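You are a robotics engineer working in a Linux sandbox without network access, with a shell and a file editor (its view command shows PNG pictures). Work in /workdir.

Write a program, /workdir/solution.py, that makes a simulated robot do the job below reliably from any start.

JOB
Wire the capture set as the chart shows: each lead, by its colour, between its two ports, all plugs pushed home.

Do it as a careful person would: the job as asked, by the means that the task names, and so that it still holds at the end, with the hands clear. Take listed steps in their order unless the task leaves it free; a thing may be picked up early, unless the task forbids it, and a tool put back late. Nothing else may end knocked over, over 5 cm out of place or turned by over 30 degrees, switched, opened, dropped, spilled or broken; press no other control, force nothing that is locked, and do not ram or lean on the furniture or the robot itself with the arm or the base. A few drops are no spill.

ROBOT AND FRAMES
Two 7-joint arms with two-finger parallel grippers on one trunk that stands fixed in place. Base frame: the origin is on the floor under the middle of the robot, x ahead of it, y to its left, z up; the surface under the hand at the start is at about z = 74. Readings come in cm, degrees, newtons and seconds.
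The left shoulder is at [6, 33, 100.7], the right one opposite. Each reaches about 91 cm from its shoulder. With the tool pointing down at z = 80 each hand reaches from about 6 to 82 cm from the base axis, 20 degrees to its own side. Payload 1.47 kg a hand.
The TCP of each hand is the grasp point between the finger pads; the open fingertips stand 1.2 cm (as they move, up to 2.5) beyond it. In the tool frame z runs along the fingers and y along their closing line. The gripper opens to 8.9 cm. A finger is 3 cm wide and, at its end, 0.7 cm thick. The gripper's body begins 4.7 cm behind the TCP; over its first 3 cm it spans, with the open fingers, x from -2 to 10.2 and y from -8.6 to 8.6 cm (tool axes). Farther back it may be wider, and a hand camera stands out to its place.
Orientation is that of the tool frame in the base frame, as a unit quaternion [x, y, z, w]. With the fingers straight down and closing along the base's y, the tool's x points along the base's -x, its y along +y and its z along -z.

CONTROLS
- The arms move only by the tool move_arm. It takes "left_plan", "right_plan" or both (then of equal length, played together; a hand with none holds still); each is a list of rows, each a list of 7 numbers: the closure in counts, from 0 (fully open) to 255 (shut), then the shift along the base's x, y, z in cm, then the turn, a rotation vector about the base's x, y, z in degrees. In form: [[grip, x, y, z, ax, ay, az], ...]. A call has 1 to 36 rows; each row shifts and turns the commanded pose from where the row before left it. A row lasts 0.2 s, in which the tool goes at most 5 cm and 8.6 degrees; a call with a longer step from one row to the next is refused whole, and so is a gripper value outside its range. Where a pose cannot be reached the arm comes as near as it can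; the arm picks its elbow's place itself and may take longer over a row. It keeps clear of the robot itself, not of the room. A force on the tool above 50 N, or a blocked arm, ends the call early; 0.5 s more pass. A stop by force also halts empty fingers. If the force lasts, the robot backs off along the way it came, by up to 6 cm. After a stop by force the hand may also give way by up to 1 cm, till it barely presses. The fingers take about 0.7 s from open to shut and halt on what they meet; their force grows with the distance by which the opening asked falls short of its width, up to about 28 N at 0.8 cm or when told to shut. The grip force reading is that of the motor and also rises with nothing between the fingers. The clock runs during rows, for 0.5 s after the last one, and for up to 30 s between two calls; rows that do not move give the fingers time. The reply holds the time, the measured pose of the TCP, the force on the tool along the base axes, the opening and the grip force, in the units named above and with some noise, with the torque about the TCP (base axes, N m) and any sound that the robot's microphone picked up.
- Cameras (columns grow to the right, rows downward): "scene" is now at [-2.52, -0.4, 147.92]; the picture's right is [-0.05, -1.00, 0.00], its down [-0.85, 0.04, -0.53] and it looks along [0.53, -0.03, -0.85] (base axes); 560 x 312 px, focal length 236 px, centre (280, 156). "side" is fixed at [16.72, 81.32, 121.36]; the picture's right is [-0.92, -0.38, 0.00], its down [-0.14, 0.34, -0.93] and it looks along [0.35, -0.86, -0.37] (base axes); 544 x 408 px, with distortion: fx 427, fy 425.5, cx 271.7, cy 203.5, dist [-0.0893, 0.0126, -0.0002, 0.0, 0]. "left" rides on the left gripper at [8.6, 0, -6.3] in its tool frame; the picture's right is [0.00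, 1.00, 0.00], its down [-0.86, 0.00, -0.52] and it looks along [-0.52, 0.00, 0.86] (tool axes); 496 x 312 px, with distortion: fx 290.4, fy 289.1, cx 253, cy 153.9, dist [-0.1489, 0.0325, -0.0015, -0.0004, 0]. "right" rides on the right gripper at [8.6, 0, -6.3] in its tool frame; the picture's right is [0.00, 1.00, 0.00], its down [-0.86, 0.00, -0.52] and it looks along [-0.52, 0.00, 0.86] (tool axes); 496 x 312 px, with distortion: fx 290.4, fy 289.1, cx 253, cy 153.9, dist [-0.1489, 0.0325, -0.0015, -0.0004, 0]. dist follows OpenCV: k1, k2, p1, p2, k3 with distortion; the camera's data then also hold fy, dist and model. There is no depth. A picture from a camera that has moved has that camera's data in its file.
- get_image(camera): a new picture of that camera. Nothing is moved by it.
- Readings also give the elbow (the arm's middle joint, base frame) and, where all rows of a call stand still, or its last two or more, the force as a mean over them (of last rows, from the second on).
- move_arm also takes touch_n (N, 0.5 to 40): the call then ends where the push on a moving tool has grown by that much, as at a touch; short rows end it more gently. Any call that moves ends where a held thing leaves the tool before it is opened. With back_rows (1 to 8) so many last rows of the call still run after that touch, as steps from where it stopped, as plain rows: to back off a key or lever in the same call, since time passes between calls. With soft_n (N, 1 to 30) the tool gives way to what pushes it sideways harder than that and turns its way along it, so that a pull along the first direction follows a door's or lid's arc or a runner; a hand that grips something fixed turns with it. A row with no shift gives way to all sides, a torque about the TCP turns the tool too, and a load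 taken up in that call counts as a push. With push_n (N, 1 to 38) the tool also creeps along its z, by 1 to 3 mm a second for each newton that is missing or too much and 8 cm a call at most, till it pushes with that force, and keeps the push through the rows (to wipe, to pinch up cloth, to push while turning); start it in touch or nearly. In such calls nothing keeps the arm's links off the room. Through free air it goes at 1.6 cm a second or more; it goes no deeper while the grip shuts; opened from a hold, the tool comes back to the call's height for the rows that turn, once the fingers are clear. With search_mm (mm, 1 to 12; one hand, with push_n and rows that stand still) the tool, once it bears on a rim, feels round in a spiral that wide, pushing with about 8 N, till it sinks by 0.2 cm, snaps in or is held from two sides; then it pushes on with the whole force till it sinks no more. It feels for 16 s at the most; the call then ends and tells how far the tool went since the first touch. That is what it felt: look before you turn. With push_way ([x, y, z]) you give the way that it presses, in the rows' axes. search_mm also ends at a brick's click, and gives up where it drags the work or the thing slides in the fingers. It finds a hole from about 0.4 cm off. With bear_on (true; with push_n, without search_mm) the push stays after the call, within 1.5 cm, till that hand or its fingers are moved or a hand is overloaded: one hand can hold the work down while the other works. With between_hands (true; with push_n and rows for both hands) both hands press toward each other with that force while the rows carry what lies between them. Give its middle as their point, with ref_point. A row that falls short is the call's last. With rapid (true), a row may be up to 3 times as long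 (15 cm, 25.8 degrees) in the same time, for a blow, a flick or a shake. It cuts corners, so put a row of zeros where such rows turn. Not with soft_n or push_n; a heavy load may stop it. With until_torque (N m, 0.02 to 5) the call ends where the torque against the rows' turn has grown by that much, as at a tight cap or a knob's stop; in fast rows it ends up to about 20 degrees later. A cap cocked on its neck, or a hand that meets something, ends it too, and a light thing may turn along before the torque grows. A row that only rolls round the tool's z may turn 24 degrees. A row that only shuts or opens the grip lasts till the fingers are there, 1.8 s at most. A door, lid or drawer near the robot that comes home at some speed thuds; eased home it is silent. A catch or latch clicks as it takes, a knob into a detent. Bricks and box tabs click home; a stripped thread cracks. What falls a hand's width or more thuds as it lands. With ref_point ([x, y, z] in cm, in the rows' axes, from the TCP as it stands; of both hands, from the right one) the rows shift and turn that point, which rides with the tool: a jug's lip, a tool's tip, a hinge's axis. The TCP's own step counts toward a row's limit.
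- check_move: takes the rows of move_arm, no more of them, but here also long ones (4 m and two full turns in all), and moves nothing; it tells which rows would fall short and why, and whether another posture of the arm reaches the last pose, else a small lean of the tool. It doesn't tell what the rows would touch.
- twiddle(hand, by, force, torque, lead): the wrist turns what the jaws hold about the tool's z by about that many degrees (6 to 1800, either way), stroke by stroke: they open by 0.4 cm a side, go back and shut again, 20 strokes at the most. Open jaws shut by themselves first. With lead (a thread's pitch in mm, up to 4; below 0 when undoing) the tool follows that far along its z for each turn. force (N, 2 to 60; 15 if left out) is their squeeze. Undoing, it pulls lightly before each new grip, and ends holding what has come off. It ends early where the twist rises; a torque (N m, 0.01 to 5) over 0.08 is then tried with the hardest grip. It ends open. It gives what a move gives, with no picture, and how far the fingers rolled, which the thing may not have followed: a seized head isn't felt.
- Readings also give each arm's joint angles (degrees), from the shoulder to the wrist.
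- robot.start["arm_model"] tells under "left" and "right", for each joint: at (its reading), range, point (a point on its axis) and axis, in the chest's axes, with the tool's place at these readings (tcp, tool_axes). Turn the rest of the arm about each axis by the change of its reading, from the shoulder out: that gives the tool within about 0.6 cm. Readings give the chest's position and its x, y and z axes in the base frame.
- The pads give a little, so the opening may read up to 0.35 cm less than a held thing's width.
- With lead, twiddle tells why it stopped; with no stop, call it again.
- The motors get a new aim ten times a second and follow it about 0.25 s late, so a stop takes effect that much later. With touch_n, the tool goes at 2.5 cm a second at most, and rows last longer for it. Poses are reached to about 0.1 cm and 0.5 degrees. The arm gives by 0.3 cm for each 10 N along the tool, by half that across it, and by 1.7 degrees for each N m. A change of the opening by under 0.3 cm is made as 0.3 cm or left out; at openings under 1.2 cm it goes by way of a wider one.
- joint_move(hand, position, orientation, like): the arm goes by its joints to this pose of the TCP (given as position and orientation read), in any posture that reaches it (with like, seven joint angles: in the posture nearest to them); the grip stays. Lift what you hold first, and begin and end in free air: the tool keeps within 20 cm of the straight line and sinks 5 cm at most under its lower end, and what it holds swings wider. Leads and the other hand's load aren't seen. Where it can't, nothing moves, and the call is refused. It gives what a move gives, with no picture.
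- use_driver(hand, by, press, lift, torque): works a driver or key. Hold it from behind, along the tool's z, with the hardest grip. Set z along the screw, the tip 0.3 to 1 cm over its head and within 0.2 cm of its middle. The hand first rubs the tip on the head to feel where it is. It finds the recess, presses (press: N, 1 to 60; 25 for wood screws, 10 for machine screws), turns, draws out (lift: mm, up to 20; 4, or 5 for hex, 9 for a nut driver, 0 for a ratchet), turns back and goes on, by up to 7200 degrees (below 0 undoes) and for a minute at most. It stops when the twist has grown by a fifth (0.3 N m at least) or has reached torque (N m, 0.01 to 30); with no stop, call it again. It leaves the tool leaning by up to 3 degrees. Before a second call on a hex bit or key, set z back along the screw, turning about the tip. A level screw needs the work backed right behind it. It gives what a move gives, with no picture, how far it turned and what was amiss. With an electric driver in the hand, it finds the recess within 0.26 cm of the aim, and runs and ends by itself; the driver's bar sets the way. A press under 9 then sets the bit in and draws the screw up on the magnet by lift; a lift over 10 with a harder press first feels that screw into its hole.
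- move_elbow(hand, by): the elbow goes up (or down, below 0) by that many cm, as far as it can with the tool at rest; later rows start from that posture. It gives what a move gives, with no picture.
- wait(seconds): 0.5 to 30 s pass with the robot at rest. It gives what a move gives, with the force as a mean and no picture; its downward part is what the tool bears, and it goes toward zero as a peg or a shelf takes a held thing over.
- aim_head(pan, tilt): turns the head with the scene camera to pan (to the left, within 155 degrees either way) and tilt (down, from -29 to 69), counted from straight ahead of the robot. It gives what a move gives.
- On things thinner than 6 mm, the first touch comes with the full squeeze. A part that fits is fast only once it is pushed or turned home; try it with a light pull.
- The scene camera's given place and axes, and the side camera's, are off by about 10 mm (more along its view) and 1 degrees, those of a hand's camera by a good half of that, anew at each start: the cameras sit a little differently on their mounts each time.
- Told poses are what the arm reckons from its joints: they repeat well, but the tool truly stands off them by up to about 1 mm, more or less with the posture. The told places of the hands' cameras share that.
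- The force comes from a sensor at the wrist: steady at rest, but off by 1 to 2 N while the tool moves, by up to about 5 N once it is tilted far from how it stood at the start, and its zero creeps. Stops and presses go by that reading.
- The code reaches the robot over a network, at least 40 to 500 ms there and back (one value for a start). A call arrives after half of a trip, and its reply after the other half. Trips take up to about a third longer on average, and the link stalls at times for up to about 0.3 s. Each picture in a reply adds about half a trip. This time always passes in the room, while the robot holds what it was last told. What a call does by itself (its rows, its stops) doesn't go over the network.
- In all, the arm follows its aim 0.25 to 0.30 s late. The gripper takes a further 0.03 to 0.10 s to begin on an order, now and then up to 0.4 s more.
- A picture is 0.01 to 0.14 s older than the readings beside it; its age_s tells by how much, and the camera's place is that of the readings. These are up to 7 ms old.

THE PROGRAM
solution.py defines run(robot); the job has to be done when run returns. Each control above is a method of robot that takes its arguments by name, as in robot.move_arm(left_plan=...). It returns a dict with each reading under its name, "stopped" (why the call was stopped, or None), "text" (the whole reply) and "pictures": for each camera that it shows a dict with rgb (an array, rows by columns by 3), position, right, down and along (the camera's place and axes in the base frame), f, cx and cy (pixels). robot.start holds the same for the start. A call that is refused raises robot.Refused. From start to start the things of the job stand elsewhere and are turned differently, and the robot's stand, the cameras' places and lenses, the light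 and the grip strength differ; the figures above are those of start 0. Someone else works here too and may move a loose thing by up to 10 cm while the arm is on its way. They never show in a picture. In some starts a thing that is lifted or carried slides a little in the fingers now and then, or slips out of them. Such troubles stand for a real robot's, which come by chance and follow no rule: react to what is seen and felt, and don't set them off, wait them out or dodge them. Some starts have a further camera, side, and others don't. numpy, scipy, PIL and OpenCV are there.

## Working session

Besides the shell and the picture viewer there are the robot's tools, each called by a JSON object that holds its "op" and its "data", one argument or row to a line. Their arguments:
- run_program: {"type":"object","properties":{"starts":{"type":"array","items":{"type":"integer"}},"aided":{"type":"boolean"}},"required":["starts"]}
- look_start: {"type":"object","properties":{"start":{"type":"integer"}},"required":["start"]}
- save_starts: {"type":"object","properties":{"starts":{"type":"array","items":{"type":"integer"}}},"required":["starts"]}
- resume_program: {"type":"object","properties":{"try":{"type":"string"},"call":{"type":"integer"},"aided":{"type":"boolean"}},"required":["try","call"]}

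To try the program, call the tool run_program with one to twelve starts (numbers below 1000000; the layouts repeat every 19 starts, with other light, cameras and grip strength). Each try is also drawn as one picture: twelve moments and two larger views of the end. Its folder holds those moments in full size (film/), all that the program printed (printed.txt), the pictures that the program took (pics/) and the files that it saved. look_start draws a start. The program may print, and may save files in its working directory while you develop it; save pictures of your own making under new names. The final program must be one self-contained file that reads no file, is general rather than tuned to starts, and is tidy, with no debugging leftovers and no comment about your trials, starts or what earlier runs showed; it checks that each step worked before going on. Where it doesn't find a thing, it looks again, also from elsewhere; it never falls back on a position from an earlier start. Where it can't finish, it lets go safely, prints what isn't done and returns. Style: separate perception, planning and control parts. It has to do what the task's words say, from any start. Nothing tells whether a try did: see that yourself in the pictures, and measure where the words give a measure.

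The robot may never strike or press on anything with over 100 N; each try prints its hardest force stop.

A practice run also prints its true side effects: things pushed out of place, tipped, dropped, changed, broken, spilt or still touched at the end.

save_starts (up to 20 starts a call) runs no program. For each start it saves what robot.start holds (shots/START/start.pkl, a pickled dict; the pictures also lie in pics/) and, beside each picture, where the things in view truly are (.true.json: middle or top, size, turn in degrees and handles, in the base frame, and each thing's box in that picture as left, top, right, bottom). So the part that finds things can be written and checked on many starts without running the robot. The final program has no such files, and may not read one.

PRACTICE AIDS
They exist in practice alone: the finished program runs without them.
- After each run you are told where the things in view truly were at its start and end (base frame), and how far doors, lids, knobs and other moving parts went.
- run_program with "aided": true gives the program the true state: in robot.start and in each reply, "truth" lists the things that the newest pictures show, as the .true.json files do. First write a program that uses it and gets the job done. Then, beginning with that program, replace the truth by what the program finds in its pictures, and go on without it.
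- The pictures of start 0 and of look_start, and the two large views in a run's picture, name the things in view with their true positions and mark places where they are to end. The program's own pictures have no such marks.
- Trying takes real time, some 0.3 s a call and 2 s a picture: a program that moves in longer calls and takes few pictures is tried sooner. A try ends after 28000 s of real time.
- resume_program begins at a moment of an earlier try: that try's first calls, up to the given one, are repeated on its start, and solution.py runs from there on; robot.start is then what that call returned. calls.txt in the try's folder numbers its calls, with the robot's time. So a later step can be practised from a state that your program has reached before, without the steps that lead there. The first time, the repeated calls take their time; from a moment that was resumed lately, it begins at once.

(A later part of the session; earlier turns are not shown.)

View /workdir/v/a.png

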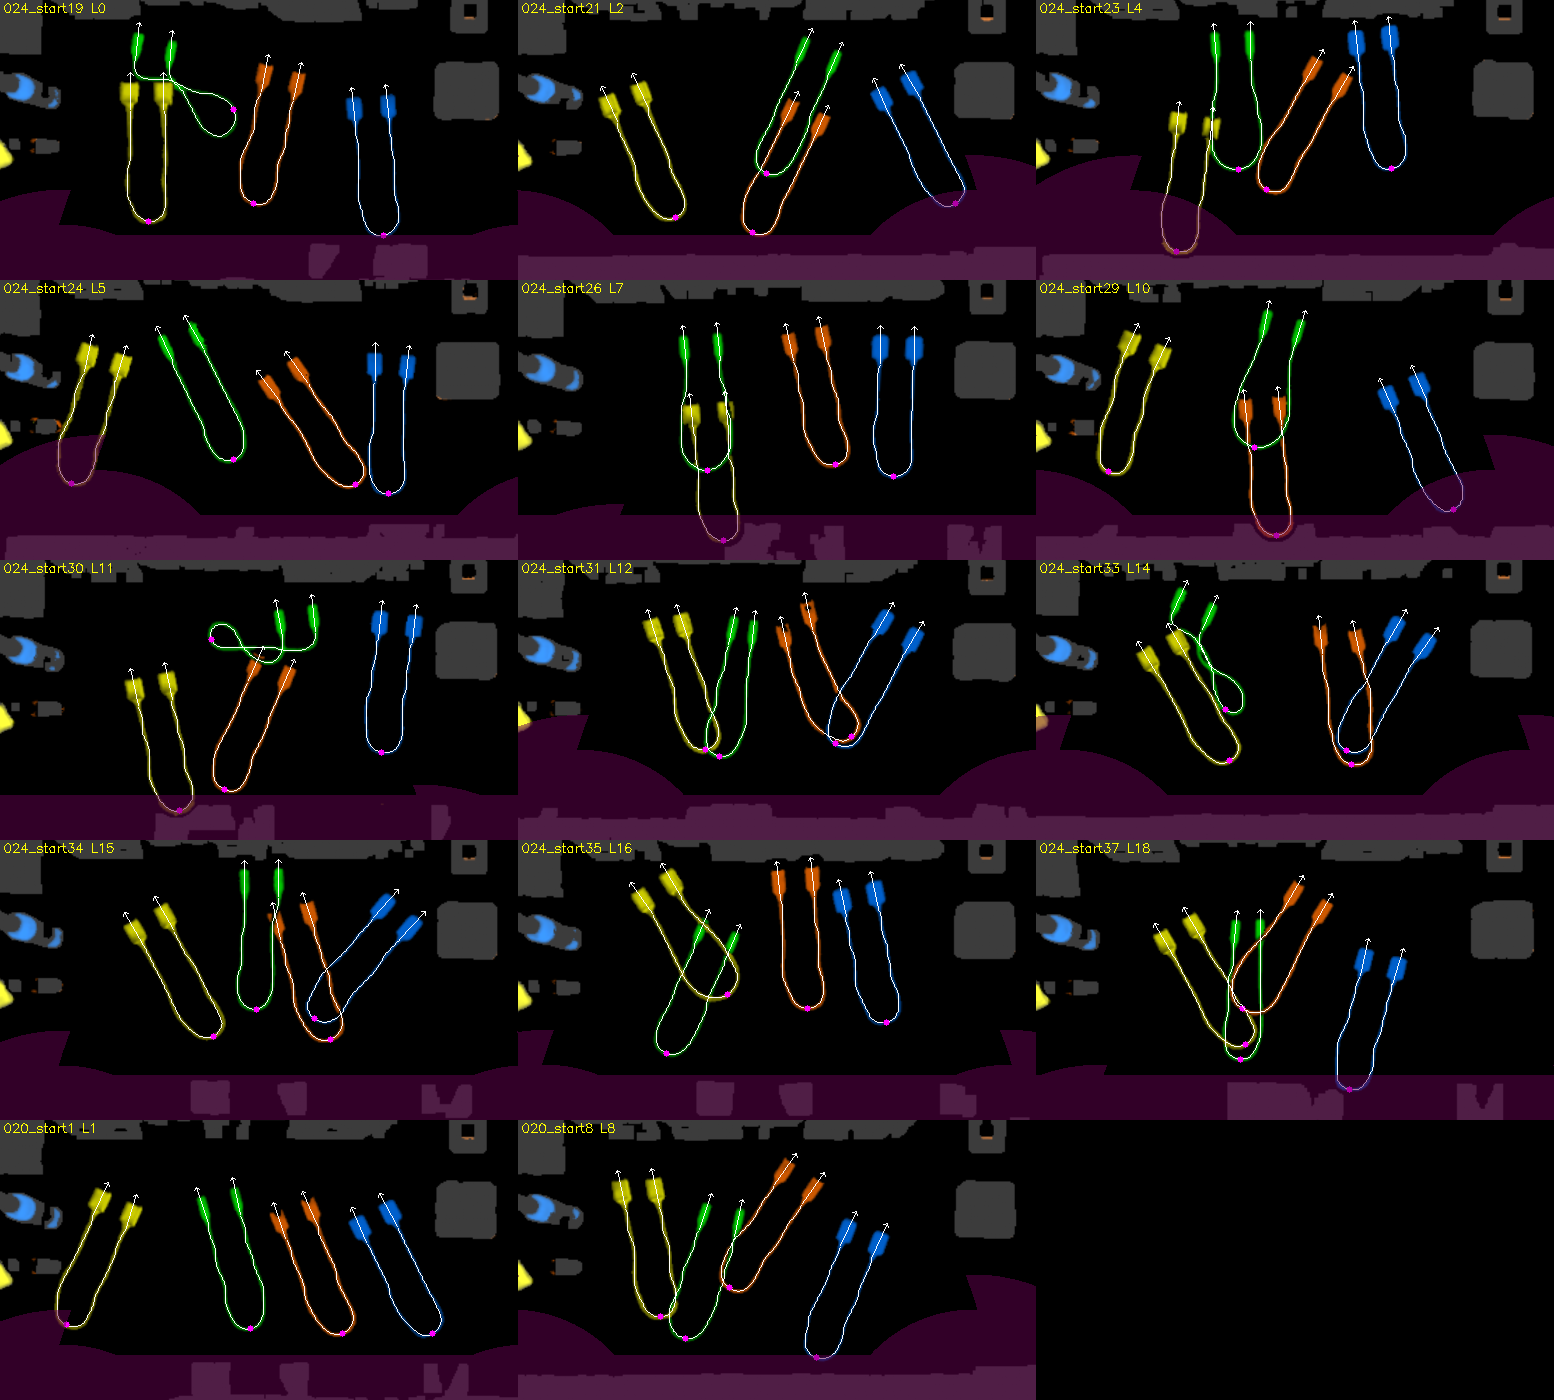

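```bash
cd /workdir && wc -l src/*.py && cat src/a_head.py src/e_plan.py
```

```text
  100 src/a_head.py
  161 src/b_camera.py
  122 src/c_ports.py
  351 src/d_leads.py
  410 src/e_plan.py
  243 src/f_arm.py
  459 src/g_job.py
 1846 total
"""Wire the capture set as its chart shows.

The robot finds the ports and reads the chart, lays the leads out so that none is in another's
way, and then takes each plug to its port and pushes it home. Units: cm, degrees, newtons.
"""
import collections
import contextlib
import functools
import heapq
import itertools
from dataclasses import dataclass, replace

import cv2
import numpy as np
from scipy import ndimage
from scipy.optimize import least_squares
from scipy.sparse import csr_matrix
from scipy.sparse.csgraph import dijkstra
from scipy.spatial import ConvexHull, cKDTree
from scipy.spatial.transform import Rotation

# ======================================================================================
# What is known of the kit and of the robot
# ======================================================================================


@dataclass(frozen=True)
class Kind:
    """A sort of plug: the size of its moulded body, the length of its metal tip, its port's shape."""
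    length: float
    width: float
    height: float
    tip: float
    round_port: bool


KINDS = {
    "orange": Kind(3.0, 1.7, 1.1, 0.9, False),
    "blue": Kind(3.0, 2.1, 1.2, 0.9, False),
    "yellow": Kind(3.0, 2.1, 1.2, 0.9, False),
    "green": Kind(3.0, 1.2, 1.2, 1.4, True),
}
BOOT_LENGTH = 0.9
CABLE_RADIUS = 0.18
CABLE_LEVEL = 0.3
CABLE_LENGTH = 34.5
CABLE_STEP = 0.25
NOMINAL_TABLE = 74.0

SIDES = {"left": 1, "right": -1}
SHOULDER = np.array([6.0, 33.0, 100.7])
WRIST_BEHIND_TCP = 24.7
WRIST_REACH = (25.0, 69.5)
FULLY_OPEN = 8.87
FINGER_HALF_WIDTH = 1.55
FINGER_THICKNESS = 0.7
FINGERTIP = 2.53
UP = np.array([0.0, 0.0, 1.0])
CAMERA_ORIGIN = np.array([8.63, 0.0, -6.35])
CAMERA_AXES = np.array([[0.0, 1.0, 0.0], [-0.8558, 0.0, -0.5173], [-0.5173, 0.0, 0.8558]])


def heading(yaw):
    """The level unit vector at this angle from the base's x."""
    return np.array([np.cos(np.radians(yaw)), np.sin(np.radians(yaw)), 0.0])


def bearing(vector):
    return float(np.degrees(np.arctan2(vector[1], vector[0])))


def wrap(angle):
    return (angle + 180) % 360 - 180


def unit(vectors):
    return vectors / np.maximum(np.linalg.norm(vectors, axis=-1, keepdims=True), 1e-9)


def placed(points, origin, yaw):
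    """Points given in a thing's own axes, for the thing at this origin and heading."""
    return origin + np.asarray(points, float) @ np.array([heading(yaw), heading(yaw + 90), UP])


def patch(xs, ys, step=0.2):
    """Points that fill a level rectangle."""
    x, y = np.meshgrid(*(np.linspace(low, high, int(round((high - low) / step)) + 1) for low, high in (xs, ys)))
    return np.c_[x.ravel(), y.ravel(), np.zeros(x.size)]


def evenly_spaced(points, step):
    along = np.r_[0, np.cumsum(np.linalg.norm(np.diff(points, axis=0), axis=1))]
    return np.stack([np.interp(np.arange(0, along[-1] + 1e-6, step), along, column) for column in points.T], 1)


def tool_rotation(yaw, pitch=0.0):
    """Fingers down and closing along y, then leaned forward by pitch and turned by yaw."""
    return Rotation.from_euler("yz", [-pitch, yaw], degrees=True) * Rotation.from_quat([0, 1, 0, 0])


# ======================================================================================
# Planning: postures
# ======================================================================================


def within_reach(side, points, way=-UP):
    """Whether this hand, pointing that way, reaches the points and stays clear of the other arm's foot."""
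    span = np.linalg.norm(points - way * WRIST_BEHIND_TCP - SHOULDER * [1, SIDES[side], 1], axis=-1)
    return (span > WRIST_REACH[0]) & (span < WRIST_REACH[1]) & (from_other_arm(side, points) > 20)


def from_other_arm(side, points):
    return np.linalg.norm((points - SHOULDER * [1, -SIDES[side], 1])[..., :2], axis=-1)


def glide_steps(start, end, step, turn):
    """The number of equal steps from one pose to another, and the shift and the turn of each."""
    shift, swing = end[0] - start[0], (end[1] * start[1].inv()).as_rotvec(degrees=True)
    count = int(max(1, np.ceil(np.linalg.norm(shift) / step), np.ceil(np.linalg.norm(swing) / turn)))
    return count, shift / count, swing / count


class Kinematics:
    """An arm's joints, for many postures at once. Like the arm itself, they follow the tool with the
    least turning."""
    EASY_LOW = np.array([-60, -90, -10, 25, -100, -30, -155.0])
    EASY_HIGH = np.array([130, 90, -10, 160, 100, 150, 155.0])
    ELBOW_ROOM = (12.0, 52.0)
    LEVER = 20.0

    def __init__(self, side, start):
        model, chest, chest_axes = start["arm_model"][side], start["chest position"], np.array(start["chest axes"])
        self.side = side
        self.zero = np.array(model["at"], float)
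        self.points = np.array(model["point"]) @ chest_axes + chest
        self.axes = unit(np.array(model["axis"]) @ chest_axes)
        self.tcp = np.array(model["tcp"]) @ chest_axes + chest
        self.tool = (np.array(model["tool_axes"]) @ chest_axes).T
        self.low, self.high = np.array(model["range"], float).T + [[2], [-2]]

    def forward(self, postures, pose):
        """By how much the tool misses a pose; a point on each joint's axis; how each joint moves the tool."""
        turns = Rotation.from_rotvec((self.axes * (postures - self.zero)[..., None]).reshape(-1, 3), degrees=True)
        turns = turns.as_matrix().reshape(len(postures), -1, 3, 3)
        frame, shift, points, axes = np.tile(np.eye(3), (len(postures), 1, 1)), 0, [], []
        for k, (point, axis) in enumerate(zip(self.points, self.axes)):
            points.append(frame @ point + shift)
            axes.append(frame @ axis)
            frame = frame @ turns[:, k]
            shift = points[-1] - frame @ point
        tcp, points, axes = frame @ self.tcp + shift, np.stack(points, 1), np.stack(axes, 1)
        askew = (pose[1] * Rotation.from_matrix(frame @ self.tool).inv()).as_rotvec()
        return (np.c_[pose[0] - tcp, self.LEVER * askew], points,
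                np.concatenate([np.cross(axes, tcp[:, None] - points), self.LEVER * axes], 2))

    def toward(self, postures, pose, free):
        """The postures after one step toward a pose with the free joints."""
        miss, _, effects = self.forward(postures, pose)
        effects = effects * free[..., None]
        step = np.degrees(effects @ np.linalg.solve(effects.transpose(0, 2, 1) @ effects + np.eye(6), miss[..., None]))[..., 0]
        return postures + step / np.maximum(np.abs(step).max(1, keepdims=True) / 25, 1)

    def follow(self, postures, pose):
        for _ in range(2):
            wished = self.toward(postures, pose, np.ones_like(postures))
            postures = np.clip(wished, self.low, self.high)
            if (postures != wished).any():
                postures = np.clip(self.toward(postures, pose, postures == wished), self.low, self.high)
        return postures

    def effort(self, postures, pose):
        """How hard each posture is on the arm: over 100 where it falls short or crowds something."""
        miss, points, _ = self.forward(postures, pose)
        strain = (postures - np.clip(postures, self.EASY_LOW, self.EASY_HIGH)) * [1, 1, 0.2, 1, 1, 1, 1]
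        at_stop = np.maximum(6 - np.minimum(postures - self.low, self.high - postures), 0)
        elbow = points[:, 3, 1] * SIDES[self.side]
        elbow_out = np.maximum(self.ELBOW_ROOM[0] - elbow, elbow - self.ELBOW_ROOM[1])
        crowded = (elbow_out > 0) | (from_other_arm(self.side, np.vstack([points[0, 5], pose[0]])).min() < 17)
        return (np.linalg.norm(strain, axis=1) + 3 * at_stop.max(1) + 3 * np.maximum(elbow_out + 8, 0)
                + 300 * np.linalg.norm(miss, axis=1) + 100 * crowded)

    def postures(self, pose):
        """Postures that hold the tool at a pose, with the elbow swung more and more to either side."""
        pair, onward, found = np.array([[45.0, 0, -10, 100, 0, 80, 0]] * 2), np.outer([1, -1], np.eye(7)[2]), []
        for _ in range(16):
            pair = self.toward(pair, pose, np.arange(7) != 2)
        for _ in range(14):
            found.append(pair)
            idle = np.linalg.svd(self.forward(pair, pose)[2])[0][..., -1]
            onward = idle * np.sign((idle * onward).sum(1, keepdims=True))
            pair = self.toward(pair + 14 * onward, pose, np.ones(7))
        found = np.vstack(found)
        return np.c_[found[:, :-1], wrap(found[:, -1])]

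    def course(self, poses):
        """The posture to begin in for going through the poses, and the greatest effort on the way."""
        postures = first = self.follow(np.clip(self.postures(poses[0]), self.low, self.high), poses[0])
        efforts = self.effort(postures, poses[0])
        for start, end in itertools.pairwise(poses):
            count, shift, swing = glide_steps(start, end, 8, 15)
            for k in range(1, count + 1) if efforts.min() < 100 else []:
                pose = start[0] + k * shift, Rotation.from_rotvec(k * swing, degrees=True) * start[1]
                postures = self.follow(postures, pose)
                efforts = np.maximum(efforts, self.effort(postures, pose))
        return first[efforts.argmin()], efforts.min()


def camera_pose(place, yaw, tilt):
    """The tool's pose that puts its camera at a place, looking tilt degrees ahead of straight down."""
    rotation = tool_rotation(yaw, tilt - 31)
    return place - rotation.apply(CAMERA_ORIGIN), rotation


# ======================================================================================
# Planning: grasps
# ======================================================================================

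PLUG_PITCH = 5.0
PLUG_PLAY = 1.2
HANG = 20.5
LAID_REACH = 17.7
LAID_SPREAD = 9.0


def plug_grasp(plug):
    """The tool's pose that holds a plug from behind, the fingers just short of its front and its underside."""
    lean = np.radians(PLUG_PITCH)
    ahead = FINGERTIP * np.sin(lean) + FINGER_HALF_WIDTH * np.cos(lean)
    below = FINGERTIP * np.cos(lean) + FINGER_HALF_WIDTH * np.sin(lean)
    offset = [plug.kind.length / 2 - 0.5 - ahead, 0, below + 0.13 - plug.kind.height / 2]
    return plug.points(offset), tool_rotation(plug.yaw, plug.pitch + PLUG_PITCH)


def home_grasp(colour, port):
    """The tool's pose that holds a plug home in its port."""
    return plug_grasp(seated_plug(colour, port))


def hands_for_plug(colour, plug, port):
    poses = plug_grasp(plug), home_grasp(colour, port)
    return {side for side in SIDES if all(within_reach(side, at, turn.apply([0, 0, 1])) for at, turn in poses)}


def finger_zone(plug):
    """The part of the bench that has to be bare for taking a plug."""
    side = (plug.kind.width + PLUG_PLAY) / 2 + FINGER_THICKNESS
    return placed(patch((-2.2, 2.0), (-side, side), 0.5), plug.centre, plug.yaw)


def overhead_cost(bench, from_clutter, point, yaw, gap):
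    """How badly the gripper's body and camera crowd other things when the fingers are down at a point."""
    side = 4.6 + 0.45 * gap
    outline = np.vstack([patch((-2, 2), (-side, side), 1), patch((-10.2, -2), (-2.5, 2.5), 1)])
    room = bench.read(from_clutter, placed(outline, point, yaw))
    return 3 * max(1.2 - room.min(), 0) + 0.5 * (room < 0.1).sum()


@dataclass
class Pinch:
    """A place to take a cable, with the tool's yaw and the fingers' opening."""
    point: np.ndarray
    yaw: float
    gap: float
    off_middle: float
    cost: float

    def pose(self, height):
        """The tool's pose with the fingertips this far above the bench."""
        return self.point + UP * (height + FINGERTIP - CABLE_LEVEL), tool_rotation(self.yaw)


def find_pinches(bench, lead, clutter):
    """Places near the middle of a lead's cable where the fingers find room, the best first. A loop
    is shunned, as it would stay on the finger inside it."""
    from_clutter = bench.distance_to(clutter)
    from_others = bench.distance_to(clutter | (bench.coloured(set(KINDS) - {lead.colour}) > 0.3))
    count, span = len(lead.cable), int(FINGER_HALF_WIDTH / CABLE_STEP)
    own, area, looped, pinches = cKDTree(lead.cable[:, :2]), lead.area, lead.looped, []
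    for k in range(2 * span + 4, count - 2 * span - 4, 2):
        chord = lead.cable[[k - span, k + span]]
        point, along = (chord.mean(0) + lead.cable[k]) / 2, bearing(chord[1] - chord[0])
        far = cKDTree(np.delete(area, np.s_[max(k - 5 * span, 0):min(k + 5 * span, count)], 0)[:, :2])
        off_middle = abs(k - count // 2) * CABLE_STEP
        for gap in (1.4, 1.8, 2.2):
            side = gap / 2 + FINGER_THICKNESS
            jaws = patch((-FINGER_HALF_WIDTH, FINGER_HALF_WIDTH), (-side, side), 0.1)
            tips, jaws = (placed(part, point, along)[:, :2] for part in (jaws[np.abs(jaws[:, 1]) > gap / 2 - 0.05], jaws))
            room = min(bench.read(from_others, jaws).min(), far.query(jaws)[0].min() - CABLE_RADIUS)
            own_room = own.query(tips)[0].min() - CABLE_RADIUS
            cost = 0.4 * off_middle + 8 * max(0.5 - room, 0) + 8 * max(0.2 - own_room, 0) - 0.5 * own_room + 20 * looped[k]
            pinches += [Pinch(point, yaw, gap, off_middle, cost + overhead_cost(bench, from_clutter, point, yaw, gap))
                        for yaw in (along, along + 180)]
    return sorted(pinches, key=lambda pinch: pinch.cost)


@dataclass
class Site:
    """A place to lay a lead: where the middle of its cable comes to lie, and the way its plugs point."""
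    point: np.ndarray
    yaw: float


LEAST_SLANT = 50


def swing_to(site, lead, pinch):
    """The angle by which the tool has to swing for laying a lead at a site. The cable is always laid
    down across the pinch, or the lead would be left standing on edge."""
    slant = wrap(lead.inward - pinch.yaw)
    return wrap(site.yaw - pinch.yaw - np.copysign(np.clip(abs(slant), LEAST_SLANT, 180 - LEAST_SLANT), slant))


def carry_course(lead, pinch, site, turn):
    """The tool's poses for peeling a lead off the bench, taking it over, and laying it down plugs
    first. turn is the angle by which the tool swings on the way."""
    yaw, start = pinch.yaw, pinch.pose(0)[0]
    to_plugs = (np.mean([plug.centre for plug in lead.plugs], axis=0) - pinch.point) * [1, 1, 0]
    top = HANG + pinch.off_middle + 5 + max(CABLE_LENGTH - 1 - len(lead.cable) * CABLE_STEP, 0)
    peel = [(start + to_plugs * share + UP * top * height, tool_rotation(yaw))
            for share, height in ((0.15, 0.37), (0.5, 0.76), (0.6, 1))]
    up_the_leg = 0.75 * max(pinch.off_middle - 1.5, 0)
    end = site.point + heading(site.yaw) * up_the_leg + UP * (FINGERTIP - CABLE_RADIUS)
    ahead = heading(site.yaw) * (LAID_REACH + 0.3 - up_the_leg)
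    hang = end + ahead - heading(site.yaw) + UP * top
    over = [(peel[-1][0] + (hang - peel[-1][0]) * share, tool_rotation(yaw + turn * share))
            for share in (0.25, 0.5, 0.75, 1)]
    height = LAID_REACH + 1.3
    lay = [(end + ahead * (1 - np.cos(angle)) + UP * (height * np.sin(angle) + 0.4), over[-1][1])
           for angle in np.radians([88, 75, 60, 45, 30, 15, 0])]
    return peel, over, lay


def free_spot(bench, colour, port):
    """Where to put down a plug that is drawn out of a port: the place behind it with the most room."""
    room = bench.distance_to((bench.bare < 0.5) & (ndimage.maximum_filter(bench.shares[colour], 5) < 0.1))
    plugs = [Plug(KINDS[colour], np.array([*(port.place + shift)[:2], bench.height + KINDS[colour].height / 2]), 0.0)
             for shift in patch((-17, -10), (-6, 6), 1)]
    return max(plugs, key=lambda plug: min(bench.read(room, finger_zone(plug)).min(), 3) - 0.1 * abs(plug.centre - port.place)[1])


# ======================================================================================
# Planning: the order of work
# ======================================================================================


def plain_lead(colour, plugs):
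    """A lead whose cable lies in a plain U behind two plugs."""
    first, second = (plug.tail for plug in plugs)
    depth = (CABLE_LENGTH - 0.5 * np.linalg.norm(first - second)) / 2
    angles = np.linspace(0, np.pi, 60)[:, None]
    cable = ((first + second) / 2 + np.cos(angles) * (first - second) / 2
             - np.abs(np.sin(angles)) ** 0.8 * depth * heading(plugs[0].yaw))
    return Lead(colour, plugs, evenly_spaced(cable, CABLE_STEP))


def laid_lead(colour, site):
    return plain_lead(colour, [Plug(KINDS[colour], placed([LAID_REACH - 0.4, side * LAID_SPREAD / 2, 0], site.point, site.yaw), site.yaw)
                               for side in (1, -1)])


def distance(first, second):
    return cKDTree(first[:, :2]).query(second[:, :2])[0].min()


def hands_for_site(site):
    poses = site.point + np.array([UP * FINGERTIP, heading(site.yaw) * LAID_REACH + UP * (HANG + 8)])
    return {side for side in SIDES if within_reach(side, poses).all()}


def find_sites(bench, ports, clutter):
    """Places for laying a lead: lanes that head for the ports, and places crosswise beside them."""
    face, left, right = ports[0].place[0], ports[0].place[1], ports[-1].place[1]
    level = bench.height + CABLE_RADIUS
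    from_clutter = bench.distance_to(clutter)

    def usable(site):
        return (hands_for_site(site) and bench.read(from_clutter, laid_lead("blue", site).area).min() > 2
                and min(overhead_cost(bench, from_clutter, site.point, site.yaw + quarter, 2.2) for quarter in (90, -90)) == 0)

    sites = [Site(np.array([face - 28, y, level]), 0.0) for y in np.arange(right - 2, left + 1, 2.0)]
    for side, end in ((1, left), (-1, right)):
        for beyond, yaw in ((0, 90), (3, 90), (7, 90), (24, -90), (28, -90), (33, -90)):
            choices = [Site(np.array([face - back, end + side * beyond, level]), side * yaw) for back in (23.5, 22, 20.5)]
            sites += list(filter(usable, choices))[:1]
    return list(filter(usable, sites))


def first_move(lead, ports):
    """The cost of wiring a lead in the best order, the plug to begin with, and its port. That plug should
    neither drag the other one along nor end close before it, and the lead should not end twisted."""
    moves = []
    for (plug, other), (port, other_port) in itertools.product(*map(itertools.permutations, (lead.plugs, ports))):
        stretch = np.linalg.norm(seated_plug(lead.colour, port).tail - other.tail)
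        side = np.sign(plug.centre[1] - other.centre[1])
        beside, twisted = side * (port.place[1] - other.centre[1]), side * (port.place[1] - other_port.place[1]) < 0
        reached = hands_for_plug(lead.colour, plug, port) and hands_for_plug(lead.colour, other, other_port)
        cost = (0.01 * stretch + 0.2 * max(stretch - 22, 0) + 0.6 * np.clip(8 - beside, 0, 8) + 2.5 * twisted
                + 20 * (not reached))
        moves.append((cost, plug, port))
    return min(moves, key=lambda move: move[0])


class Order:
    """Finds the cheapest run of carries and wirings that gets the loose leads into their ports.

    A state tells for each loose lead where it is: where it lies now, at a site, or wired. covers
    holds the colours of an upper and a lower lead; surcharges are keyed by a colour and a deed.
    """
    HERE, WIRED = -1, -2

    def __init__(self, bench, leads, ports, clutter, sites, covers, surcharges):
        self.bench, self.leads, self.sites, self.covers, self.surcharges = bench, leads, sites, covers, surcharges
        self.from_clutter = bench.distance_to(clutter)
        self.from_fixed = bench.distance_to(clutter | (bench.coloured(set(KINDS) - {lead.colour for lead in leads}) > 0.3))
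        self.ports = [ports[lead.colour] for lead in leads]
        self.hands = [hands_for_site(site) for site in sites]
        for name in ("shape", "plug_room", "in_the_way", "crowding", "is_at", "wiring", "lifting", "hindrance"):
            setattr(self, name, functools.cache(getattr(self, name)))

    def shape(self, k, at):
        colour = self.leads[k].colour
        if at == self.WIRED:
            return plain_lead(colour, [seated_plug(colour, port) for port in self.ports[k]])
        return self.leads[k] if at == self.HERE else laid_lead(colour, self.sites[at])

    def scatter(self, at):
        """By how much a lead may come to lie otherwise than its shape at that place."""
        return 0.0 if at in (self.HERE, self.WIRED) else 1.2

    def plug_room(self, k, at, other=None, other_at=None):
        """The cost of taking a lead's plugs next to another lead, or next to what is fixed."""
        zone = np.vstack([finger_zone(plug) for plug in self.shape(k, at).plugs])
        room = self.bench.read(self.from_fixed, zone).min() if other is None else distance(self.shape(other, other_at).area, zone)
        return 6 * max(0.8 - room, 0) + (0 if at == self.HERE else 0.5 * max(2.3 - room, 0))

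    def in_the_way(self, k, at, other, other_at):
        """The cost of another loose lead lying where this one passes on its way to its ports."""
        swept = ConvexHull(np.vstack([self.shape(k, at).area, self.shape(k, self.WIRED).area])[:, :2]).equations
        beside = (self.shape(other, other_at).area[:, :2] @ swept[:, :2].T + swept[:, 2]).max(1).min()
        return 1.5 * np.clip(0.3 + self.scatter(other_at) - beside, 0, 4)

    def crowding(self, k, site, other, other_at):
        """The cost of laying a lead at a site next to another loose one."""
        room = distance(self.shape(k, site).area, self.shape(other, other_at).area)
        return 0.5 * max(2 + self.scatter(other_at) - room, 0) if room > 0.6 else np.inf

    def is_at(self, k, site):
        """Whether a lead already lies as it would at a site, with nothing to be said against that."""
        away = cKDTree(self.shape(k, site).area[:, :2]).query(self.leads[k].area[:, :2])[0]
        return away.max() < 3 and not self.surcharges[self.leads[k].colour, "wire"]

    def wiring(self, k, at):
        """The cost of wiring a lead from a place, apart from the other loose leads."""
        lead = self.shape(k, at)
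        askew = max(abs(wrap(plug.yaw)) for plug in lead.plugs)
        cramped = min(distance(finger_zone(plug), np.vstack([lead.cable[16:-16], other.area]))
                      for plug, other in itertools.permutations(lead.plugs))
        overhead = sum(overhead_cost(self.bench, self.from_clutter, plug.centre - 2 * heading(plug.yaw), plug.yaw,
                                     plug.kind.width + PLUG_PLAY) for plug in lead.plugs)
        return (first_move(lead, self.ports[k])[0] + overhead + 0.03 * max(askew - 40, 0) + 6 * max(0.6 - cramped, 0)
                + self.plug_room(k, at) + self.surcharges[lead.colour, "wire"] * (at == self.HERE))

    def lifting(self, k, at, side):
        """The cost of lifting a lead with one hand: more off its middle, and more if it curls."""
        if at != self.HERE:
            return 1.0 if side in self.hands[at] else np.inf
        lead = self.leads[k]
        usable = np.flatnonzero((within_reach(side, lead.cable + UP * FINGERTIP) & ~lead.looped)[16:-16]) + 16
        off_middle = np.min(np.abs(usable - len(lead.cable) // 2) * CABLE_STEP, initial=np.inf)
        return 1.0 + 0.4 * off_middle + 4 * lead.looped.any() + self.surcharges[lead.colour, "carry"]

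    def hindrance(self, k, other):
        """The cost of lifting a lead while another still lies where it does now."""
        lead, neighbour = self.leads[k], self.leads[other]
        return 8.0 * ((neighbour.colour, lead.colour) in self.covers) + 0.7 * (distance(neighbour.area, lead.middle[None]) < 2.5)

    def steps(self, state):
        """The steps that can follow a state: their costs, and which lead goes where."""
        for k, at in enumerate(state):
            if at == self.WIRED:
                continue
            others = [(j, place) for j, place in enumerate(state) if j != k]
            loose = [(j, place) for j, place in others if place != self.WIRED]
            yield (self.wiring(k, at) + sum(self.plug_room(k, at, *other) for other in others)
                   + sum(self.in_the_way(k, at, *other) for other in loose)), k, self.WIRED
            hindered = sum(self.hindrance(k, j) for j, place in loose if at == place == self.HERE)
            for site, sides in enumerate(self.hands):
                cost = min(self.lifting(k, at, side) for side in sides) + sum(self.crowding(k, site, *other) for other in loose)
                if np.isfinite(cost) and not (self.is_at(k, site) if at == self.HERE else site == at):
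                    yield cost + hindered, k, site

    def best(self):
        """The cheapest run of steps, each a lead and its site, or None for wiring it."""
        def least_left(state):
            return sum(min(self.wiring(k, at), 1.2) for k, at in enumerate(state) if at != self.WIRED)

        queue, done = [(0.0, 0.0, (self.HERE,) * len(self.leads), ())], set()
        while True:
            _, cost, state, run = heapq.heappop(queue)
            if set(state) == {self.WIRED}:
                DEBUG.append((round(float(cost), 2), len(done), run))
                return [(self.leads[k], None if to == self.WIRED else self.sites[to]) for k, to in run]
            if state not in done:
                done.add(state)
                for price, k, to in self.steps(state):
                    after = state[:k] + (to,) + state[k + 1:]
                    if after not in done:
                        heapq.heappush(queue, (cost + price + least_left(after), cost + price, after, run + ((k, to),)))
```

```bash
cd /workdir && cat src/f_arm.py
```

```text
# ======================================================================================
# Control: the arms
# ======================================================================================

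MOST_PUSH = 22.0
GIVE_PER_NEWTON = 0.07


class Setback(Exception):
    """A step did not work; the job may go on after a fresh look."""


class Misfit(Setback):
    """A plug would not go home."""


class Arm:
    """One arm with its gripper and its camera."""

    def __init__(self, robot, side):
        self.robot, self.side, self.reading = robot, side, robot.start
        self.kinematics = Kinematics(side, robot.start)
        self.closure = 0.0
        self.parked = self.heard_snap = False
        self.idle_force = np.zeros(3)
        self.mount_error = self.bench_chroma = None

    @property
    def position(self):
        return np.array(self.reading[f"{self.side}_position"])

    @property
    def rotation(self):
        return Rotation.from_quat(self.reading[f"{self.side}_orientation"])

    @property
    def pose(self):
        return self.position, self.rotation

    @property
    def gap(self):
        return self.reading[f"{self.side}_finger_gap"]

    @property
    def force(self):
        force = self.reading.get(f"{self.side}_mean force", self.reading[f"{self.side}_contact_force"])
        return force - self.idle_force

    def row(self, shift=(0, 0, 0), swing=(0, 0, 0)):
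        return [self.closure, *map(float, shift), *map(float, swing)]

    def still(self, count):
        return [self.row()] * count

    def rows(self, poses, step):
        """Rows that lead through the poses in straight lines."""
        rows = []
        for start, end in itertools.pairwise([self.pose, *poses]):
            count, shift, swing = glide_steps(start, end, step, 8)
            rows += [self.row(shift, swing)] * count
        return rows

    def play(self, rows, **options):
        """Plays rows; returns why they were stopped, if they were."""
        self.parked = False
        for first in range(0, len(rows), 36):
            self.reading = self.robot.move_arm(**{f"{self.side}_plan": rows[first:first + 36]}, **options)
            self.heard_snap |= "snap" in str(self.reading.get("heard"))
            if self.reading["stopped"]:
                return self.reading["stopped"]
        return None

    def glide(self, *poses, step=3.0, rest=0, within=0.8):
        """Goes through poses in free air, and has to end within that distance of the last."""
        stopped = self.play(self.rows(poses, step) + self.still(rest))
        if not stopped and np.linalg.norm(self.position - poses[-1][0]) > within / 3:
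            stopped = self.play(self.rows(poses[-1:], step) + self.still(rest))
        if stopped or np.linalg.norm(self.position - poses[-1][0]) > within:
            raise Setback(f"the {self.side} hand did not get where it was sent: {stopped or 'out of reach'}")

    def shift(self, by, step=3.0):
        """Goes by that much in free air, or as far as it can."""
        stopped = self.play(self.rows([(self.position + by, self.rotation)], step))
        if stopped:
            raise Setback(f"the {self.side} hand was stopped: {stopped}")

    def feel_to(self, pose, step=0.3, force=3.0):
        """Goes slowly to a pose; tells whether it touched something on the way."""
        return bool(self.play(self.rows([pose], step), touch_n=force))

    def grip(self, gap):
        closure = float(np.interp(gap, [0, 1.56, 2.63, 3.67, 5.38, FULLY_OPEN], [255, 210, 180, 150, 100, 0]))
        if closure != self.closure:
            self.closure = closure
            self.play(self.still(2))

    @contextlib.contextmanager
    def holding(self):
        """While this lasts, a setback puts what is still held back where it was taken."""
        origin, rotation = self.pose
        try:
            yield
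        except Setback:
            self.play(self.still(4))
            if self.gap > 0.1:
                height = max(self.position[2], origin[2] + 6)
                up, over = np.r_[self.position[:2], height], np.r_[origin[:2], height]
                self.play(self.rows([(up, self.rotation), (over, rotation)], 2))
                self.feel_to((origin, rotation), step=0.5)
            raise

    def prepare_push(self):
        """Takes the force at rest as zero and begins to listen for a snap."""
        self.play(self.still(3))
        self.idle_force = self.idle_force + self.force
        self.heard_snap = False

    def push(self, farthest, rim=-np.inf):
        """Pushes the held plug along x in small steps, giving way to the sides, until it snaps, bears the
        most force, is at the farthest x, or is held up before the rim's x. Then it eases off."""
        for _ in range(16):
            ahead, sideways = 0.08 * (MOST_PUSH + 2 + self.force[0]), 0.05 * self.force[1:]
            stopped = self.play([self.row([np.clip(ahead, 0.1, 0.35), *sideways])] + self.still(2))
            x, push = self.position[0], -self.force[0]
            DEBUG.append(('   step', self.position - [farthest - 0.6, 0, 0], self.force.round(), self.heard_snap))
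            if stopped or self.heard_snap or x > farthest or push > (MOST_PUSH if x > rim else MOST_PUSH / 2):
                break
        self.play([self.row([-GIVE_PER_NEWTON * max(push, 0), 0, 0])] + self.still(2))

    def feel_for_hole(self):
        self.play(self.still(3), push_n=9, push_way=[1, 0, 0], search_mm=5)
        DEBUG.append(('search', self.position, self.force, self.reading.get(f'the {self.side} tool went since the first touch'), (self.reading['stopped'] or '')[28:90]))

    def is_near(self, pose, posture):
        turns = np.abs(self.reading[f"{self.side}_joint angles"] - posture)
        return not self.parked and np.linalg.norm(self.position - pose[0]) < 8 and turns.max() < 25

    def travel(self, pose, posture=None):
        """Goes by the joints to a pose high above the bench; tells whether there was a way."""
        like = self.kinematics.course([pose])[0] if posture is None else posture
        try:
            self.reading = self.robot.joint_move(hand=self.side, position=pose[0].tolist(),
                                                 orientation=pose[1].as_quat().tolist(), like=like.tolist())
        except self.robot.Refused:
            return False
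        self.parked = False
        if self.reading["stopped"]:
            raise Setback(f"the {self.side} arm was stopped: {self.reading['stopped']}")
        return True

    def picture(self):
        return self.robot.get_image(camera=self.side)["pictures"][self.side]

    def pictures_open_and_shut(self):
        pictures = {}
        for gap in (0, FULLY_OPEN) if self.closure > 127 else (FULLY_OPEN, 0):
            self.grip(gap)
            pictures[gap] = self.picture()
        return pictures[FULLY_OPEN], pictures[0]

    def view(self, picture=None):
        return View(picture or self.picture(), self.mount_error, self.bench_chroma)


class Hands:
    """The two arms: one works at a time, while the other waits high up at its own side."""

    def __init__(self, robot, bench):
        self.arms = [Arm(robot, side) for side in SIDES]
        self.bench = bench

    def above(self, pose):
        """The pose, raised to where the hand passes over everything on the bench."""
        return np.array([*pose[0][:2], max(pose[0][2], self.bench.height + 19)]), pose[1]

    def travel(self, arm, pose, posture=None):
        """Takes an arm to a high pose, if need be by way of a place over the middle of the bench."""
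        rise = self.above(arm.pose)[0] - arm.position
        if rise[2] > 1:
            arm.shift(rise)
        if not arm.travel(pose, posture):
            between = np.array([40, 12 * SIDES[arm.side], self.bench.height + 36]), tool_rotation(45 * SIDES[arm.side])
            if not (arm.travel(between) and arm.travel(pose, posture)):
                raise Setback(f"the {arm.side} arm found no way")

    def park(self, arm):
        if not arm.parked:
            self.travel(arm, (np.array([27.0, 42 * SIDES[arm.side], 136]), tool_rotation(70 * SIDES[arm.side])))
            arm.parked = True

    def ways(self, courses):
        """The ways to go through one of these courses of poses, the easiest first: each an arm, the
        course's number and the posture to begin in."""
        found = []
        for arm, (number, poses) in itertools.product(self.arms, enumerate(courses)):
            posture, effort = arm.kinematics.course([self.above(poses[0]), *poses])
            if effort < 100:
                found.append((effort + 15 * arm.parked, arm, number, posture))
        return [way[1:] for way in sorted(found, key=lambda way: way[0])]

    def bring(self, arm, pose, posture):
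        """Brings an arm to a pose from above, with the other one out of its way."""
        for other in self.arms:
            if other is not arm:
                self.park(other)
        if arm.mount_error is None:
            self.calibrate(arm)
        if not arm.is_near(pose, posture):
            self.travel(arm, self.above(pose), posture)
        if np.linalg.norm(arm.position - pose[0]) > 0.3 or (pose[1] * arm.rotation.inv()).magnitude() > 0.03:
            arm.glide(pose, rest=1)

    def go(self, *poses):
        """Brings the arm that does it most easily to one of these poses, and returns that arm."""
        for arm, number, posture in self.ways([[pose] for pose in poses]):
            with contextlib.suppress(Setback):
                self.bring(arm, poses[number], posture)
                return arm
        raise Setback("no arm gets to that place")

    def calibrate(self, arm):
        """Learns how an arm's camera sits and what colour the bench has in it, with the fingers seen
        against the bench."""
        for x, y in ((36, 0), (33, 8), (39, -8), (31, -14)):
            pose = np.array([x, y, self.bench.height + 34]), tool_rotation(0, -40)
            self.travel(arm, pose)
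            pictures = arm.pictures_open_and_shut()
            arm.mount_error = find_mount_error(*pictures)
            if arm.mount_error is not None:
                arm.bench_chroma = bench_colour(past_the_fingers(*pictures), pose[0] - UP * 34)
                return
        raise Setback(f"the {arm.side} camera does not show its fingers clearly")

    def let_go(self):
        """Whatever went wrong: opens the fingers if they hold something, and gets clear."""
        for arm in self.arms:
            if not arm.parked:
                arm.play(arm.still(1))
                if arm.closure == 255:
                    arm.grip(arm.gap + 1.0)
                arm.play(arm.rows([self.above(arm.pose)], 2))
```

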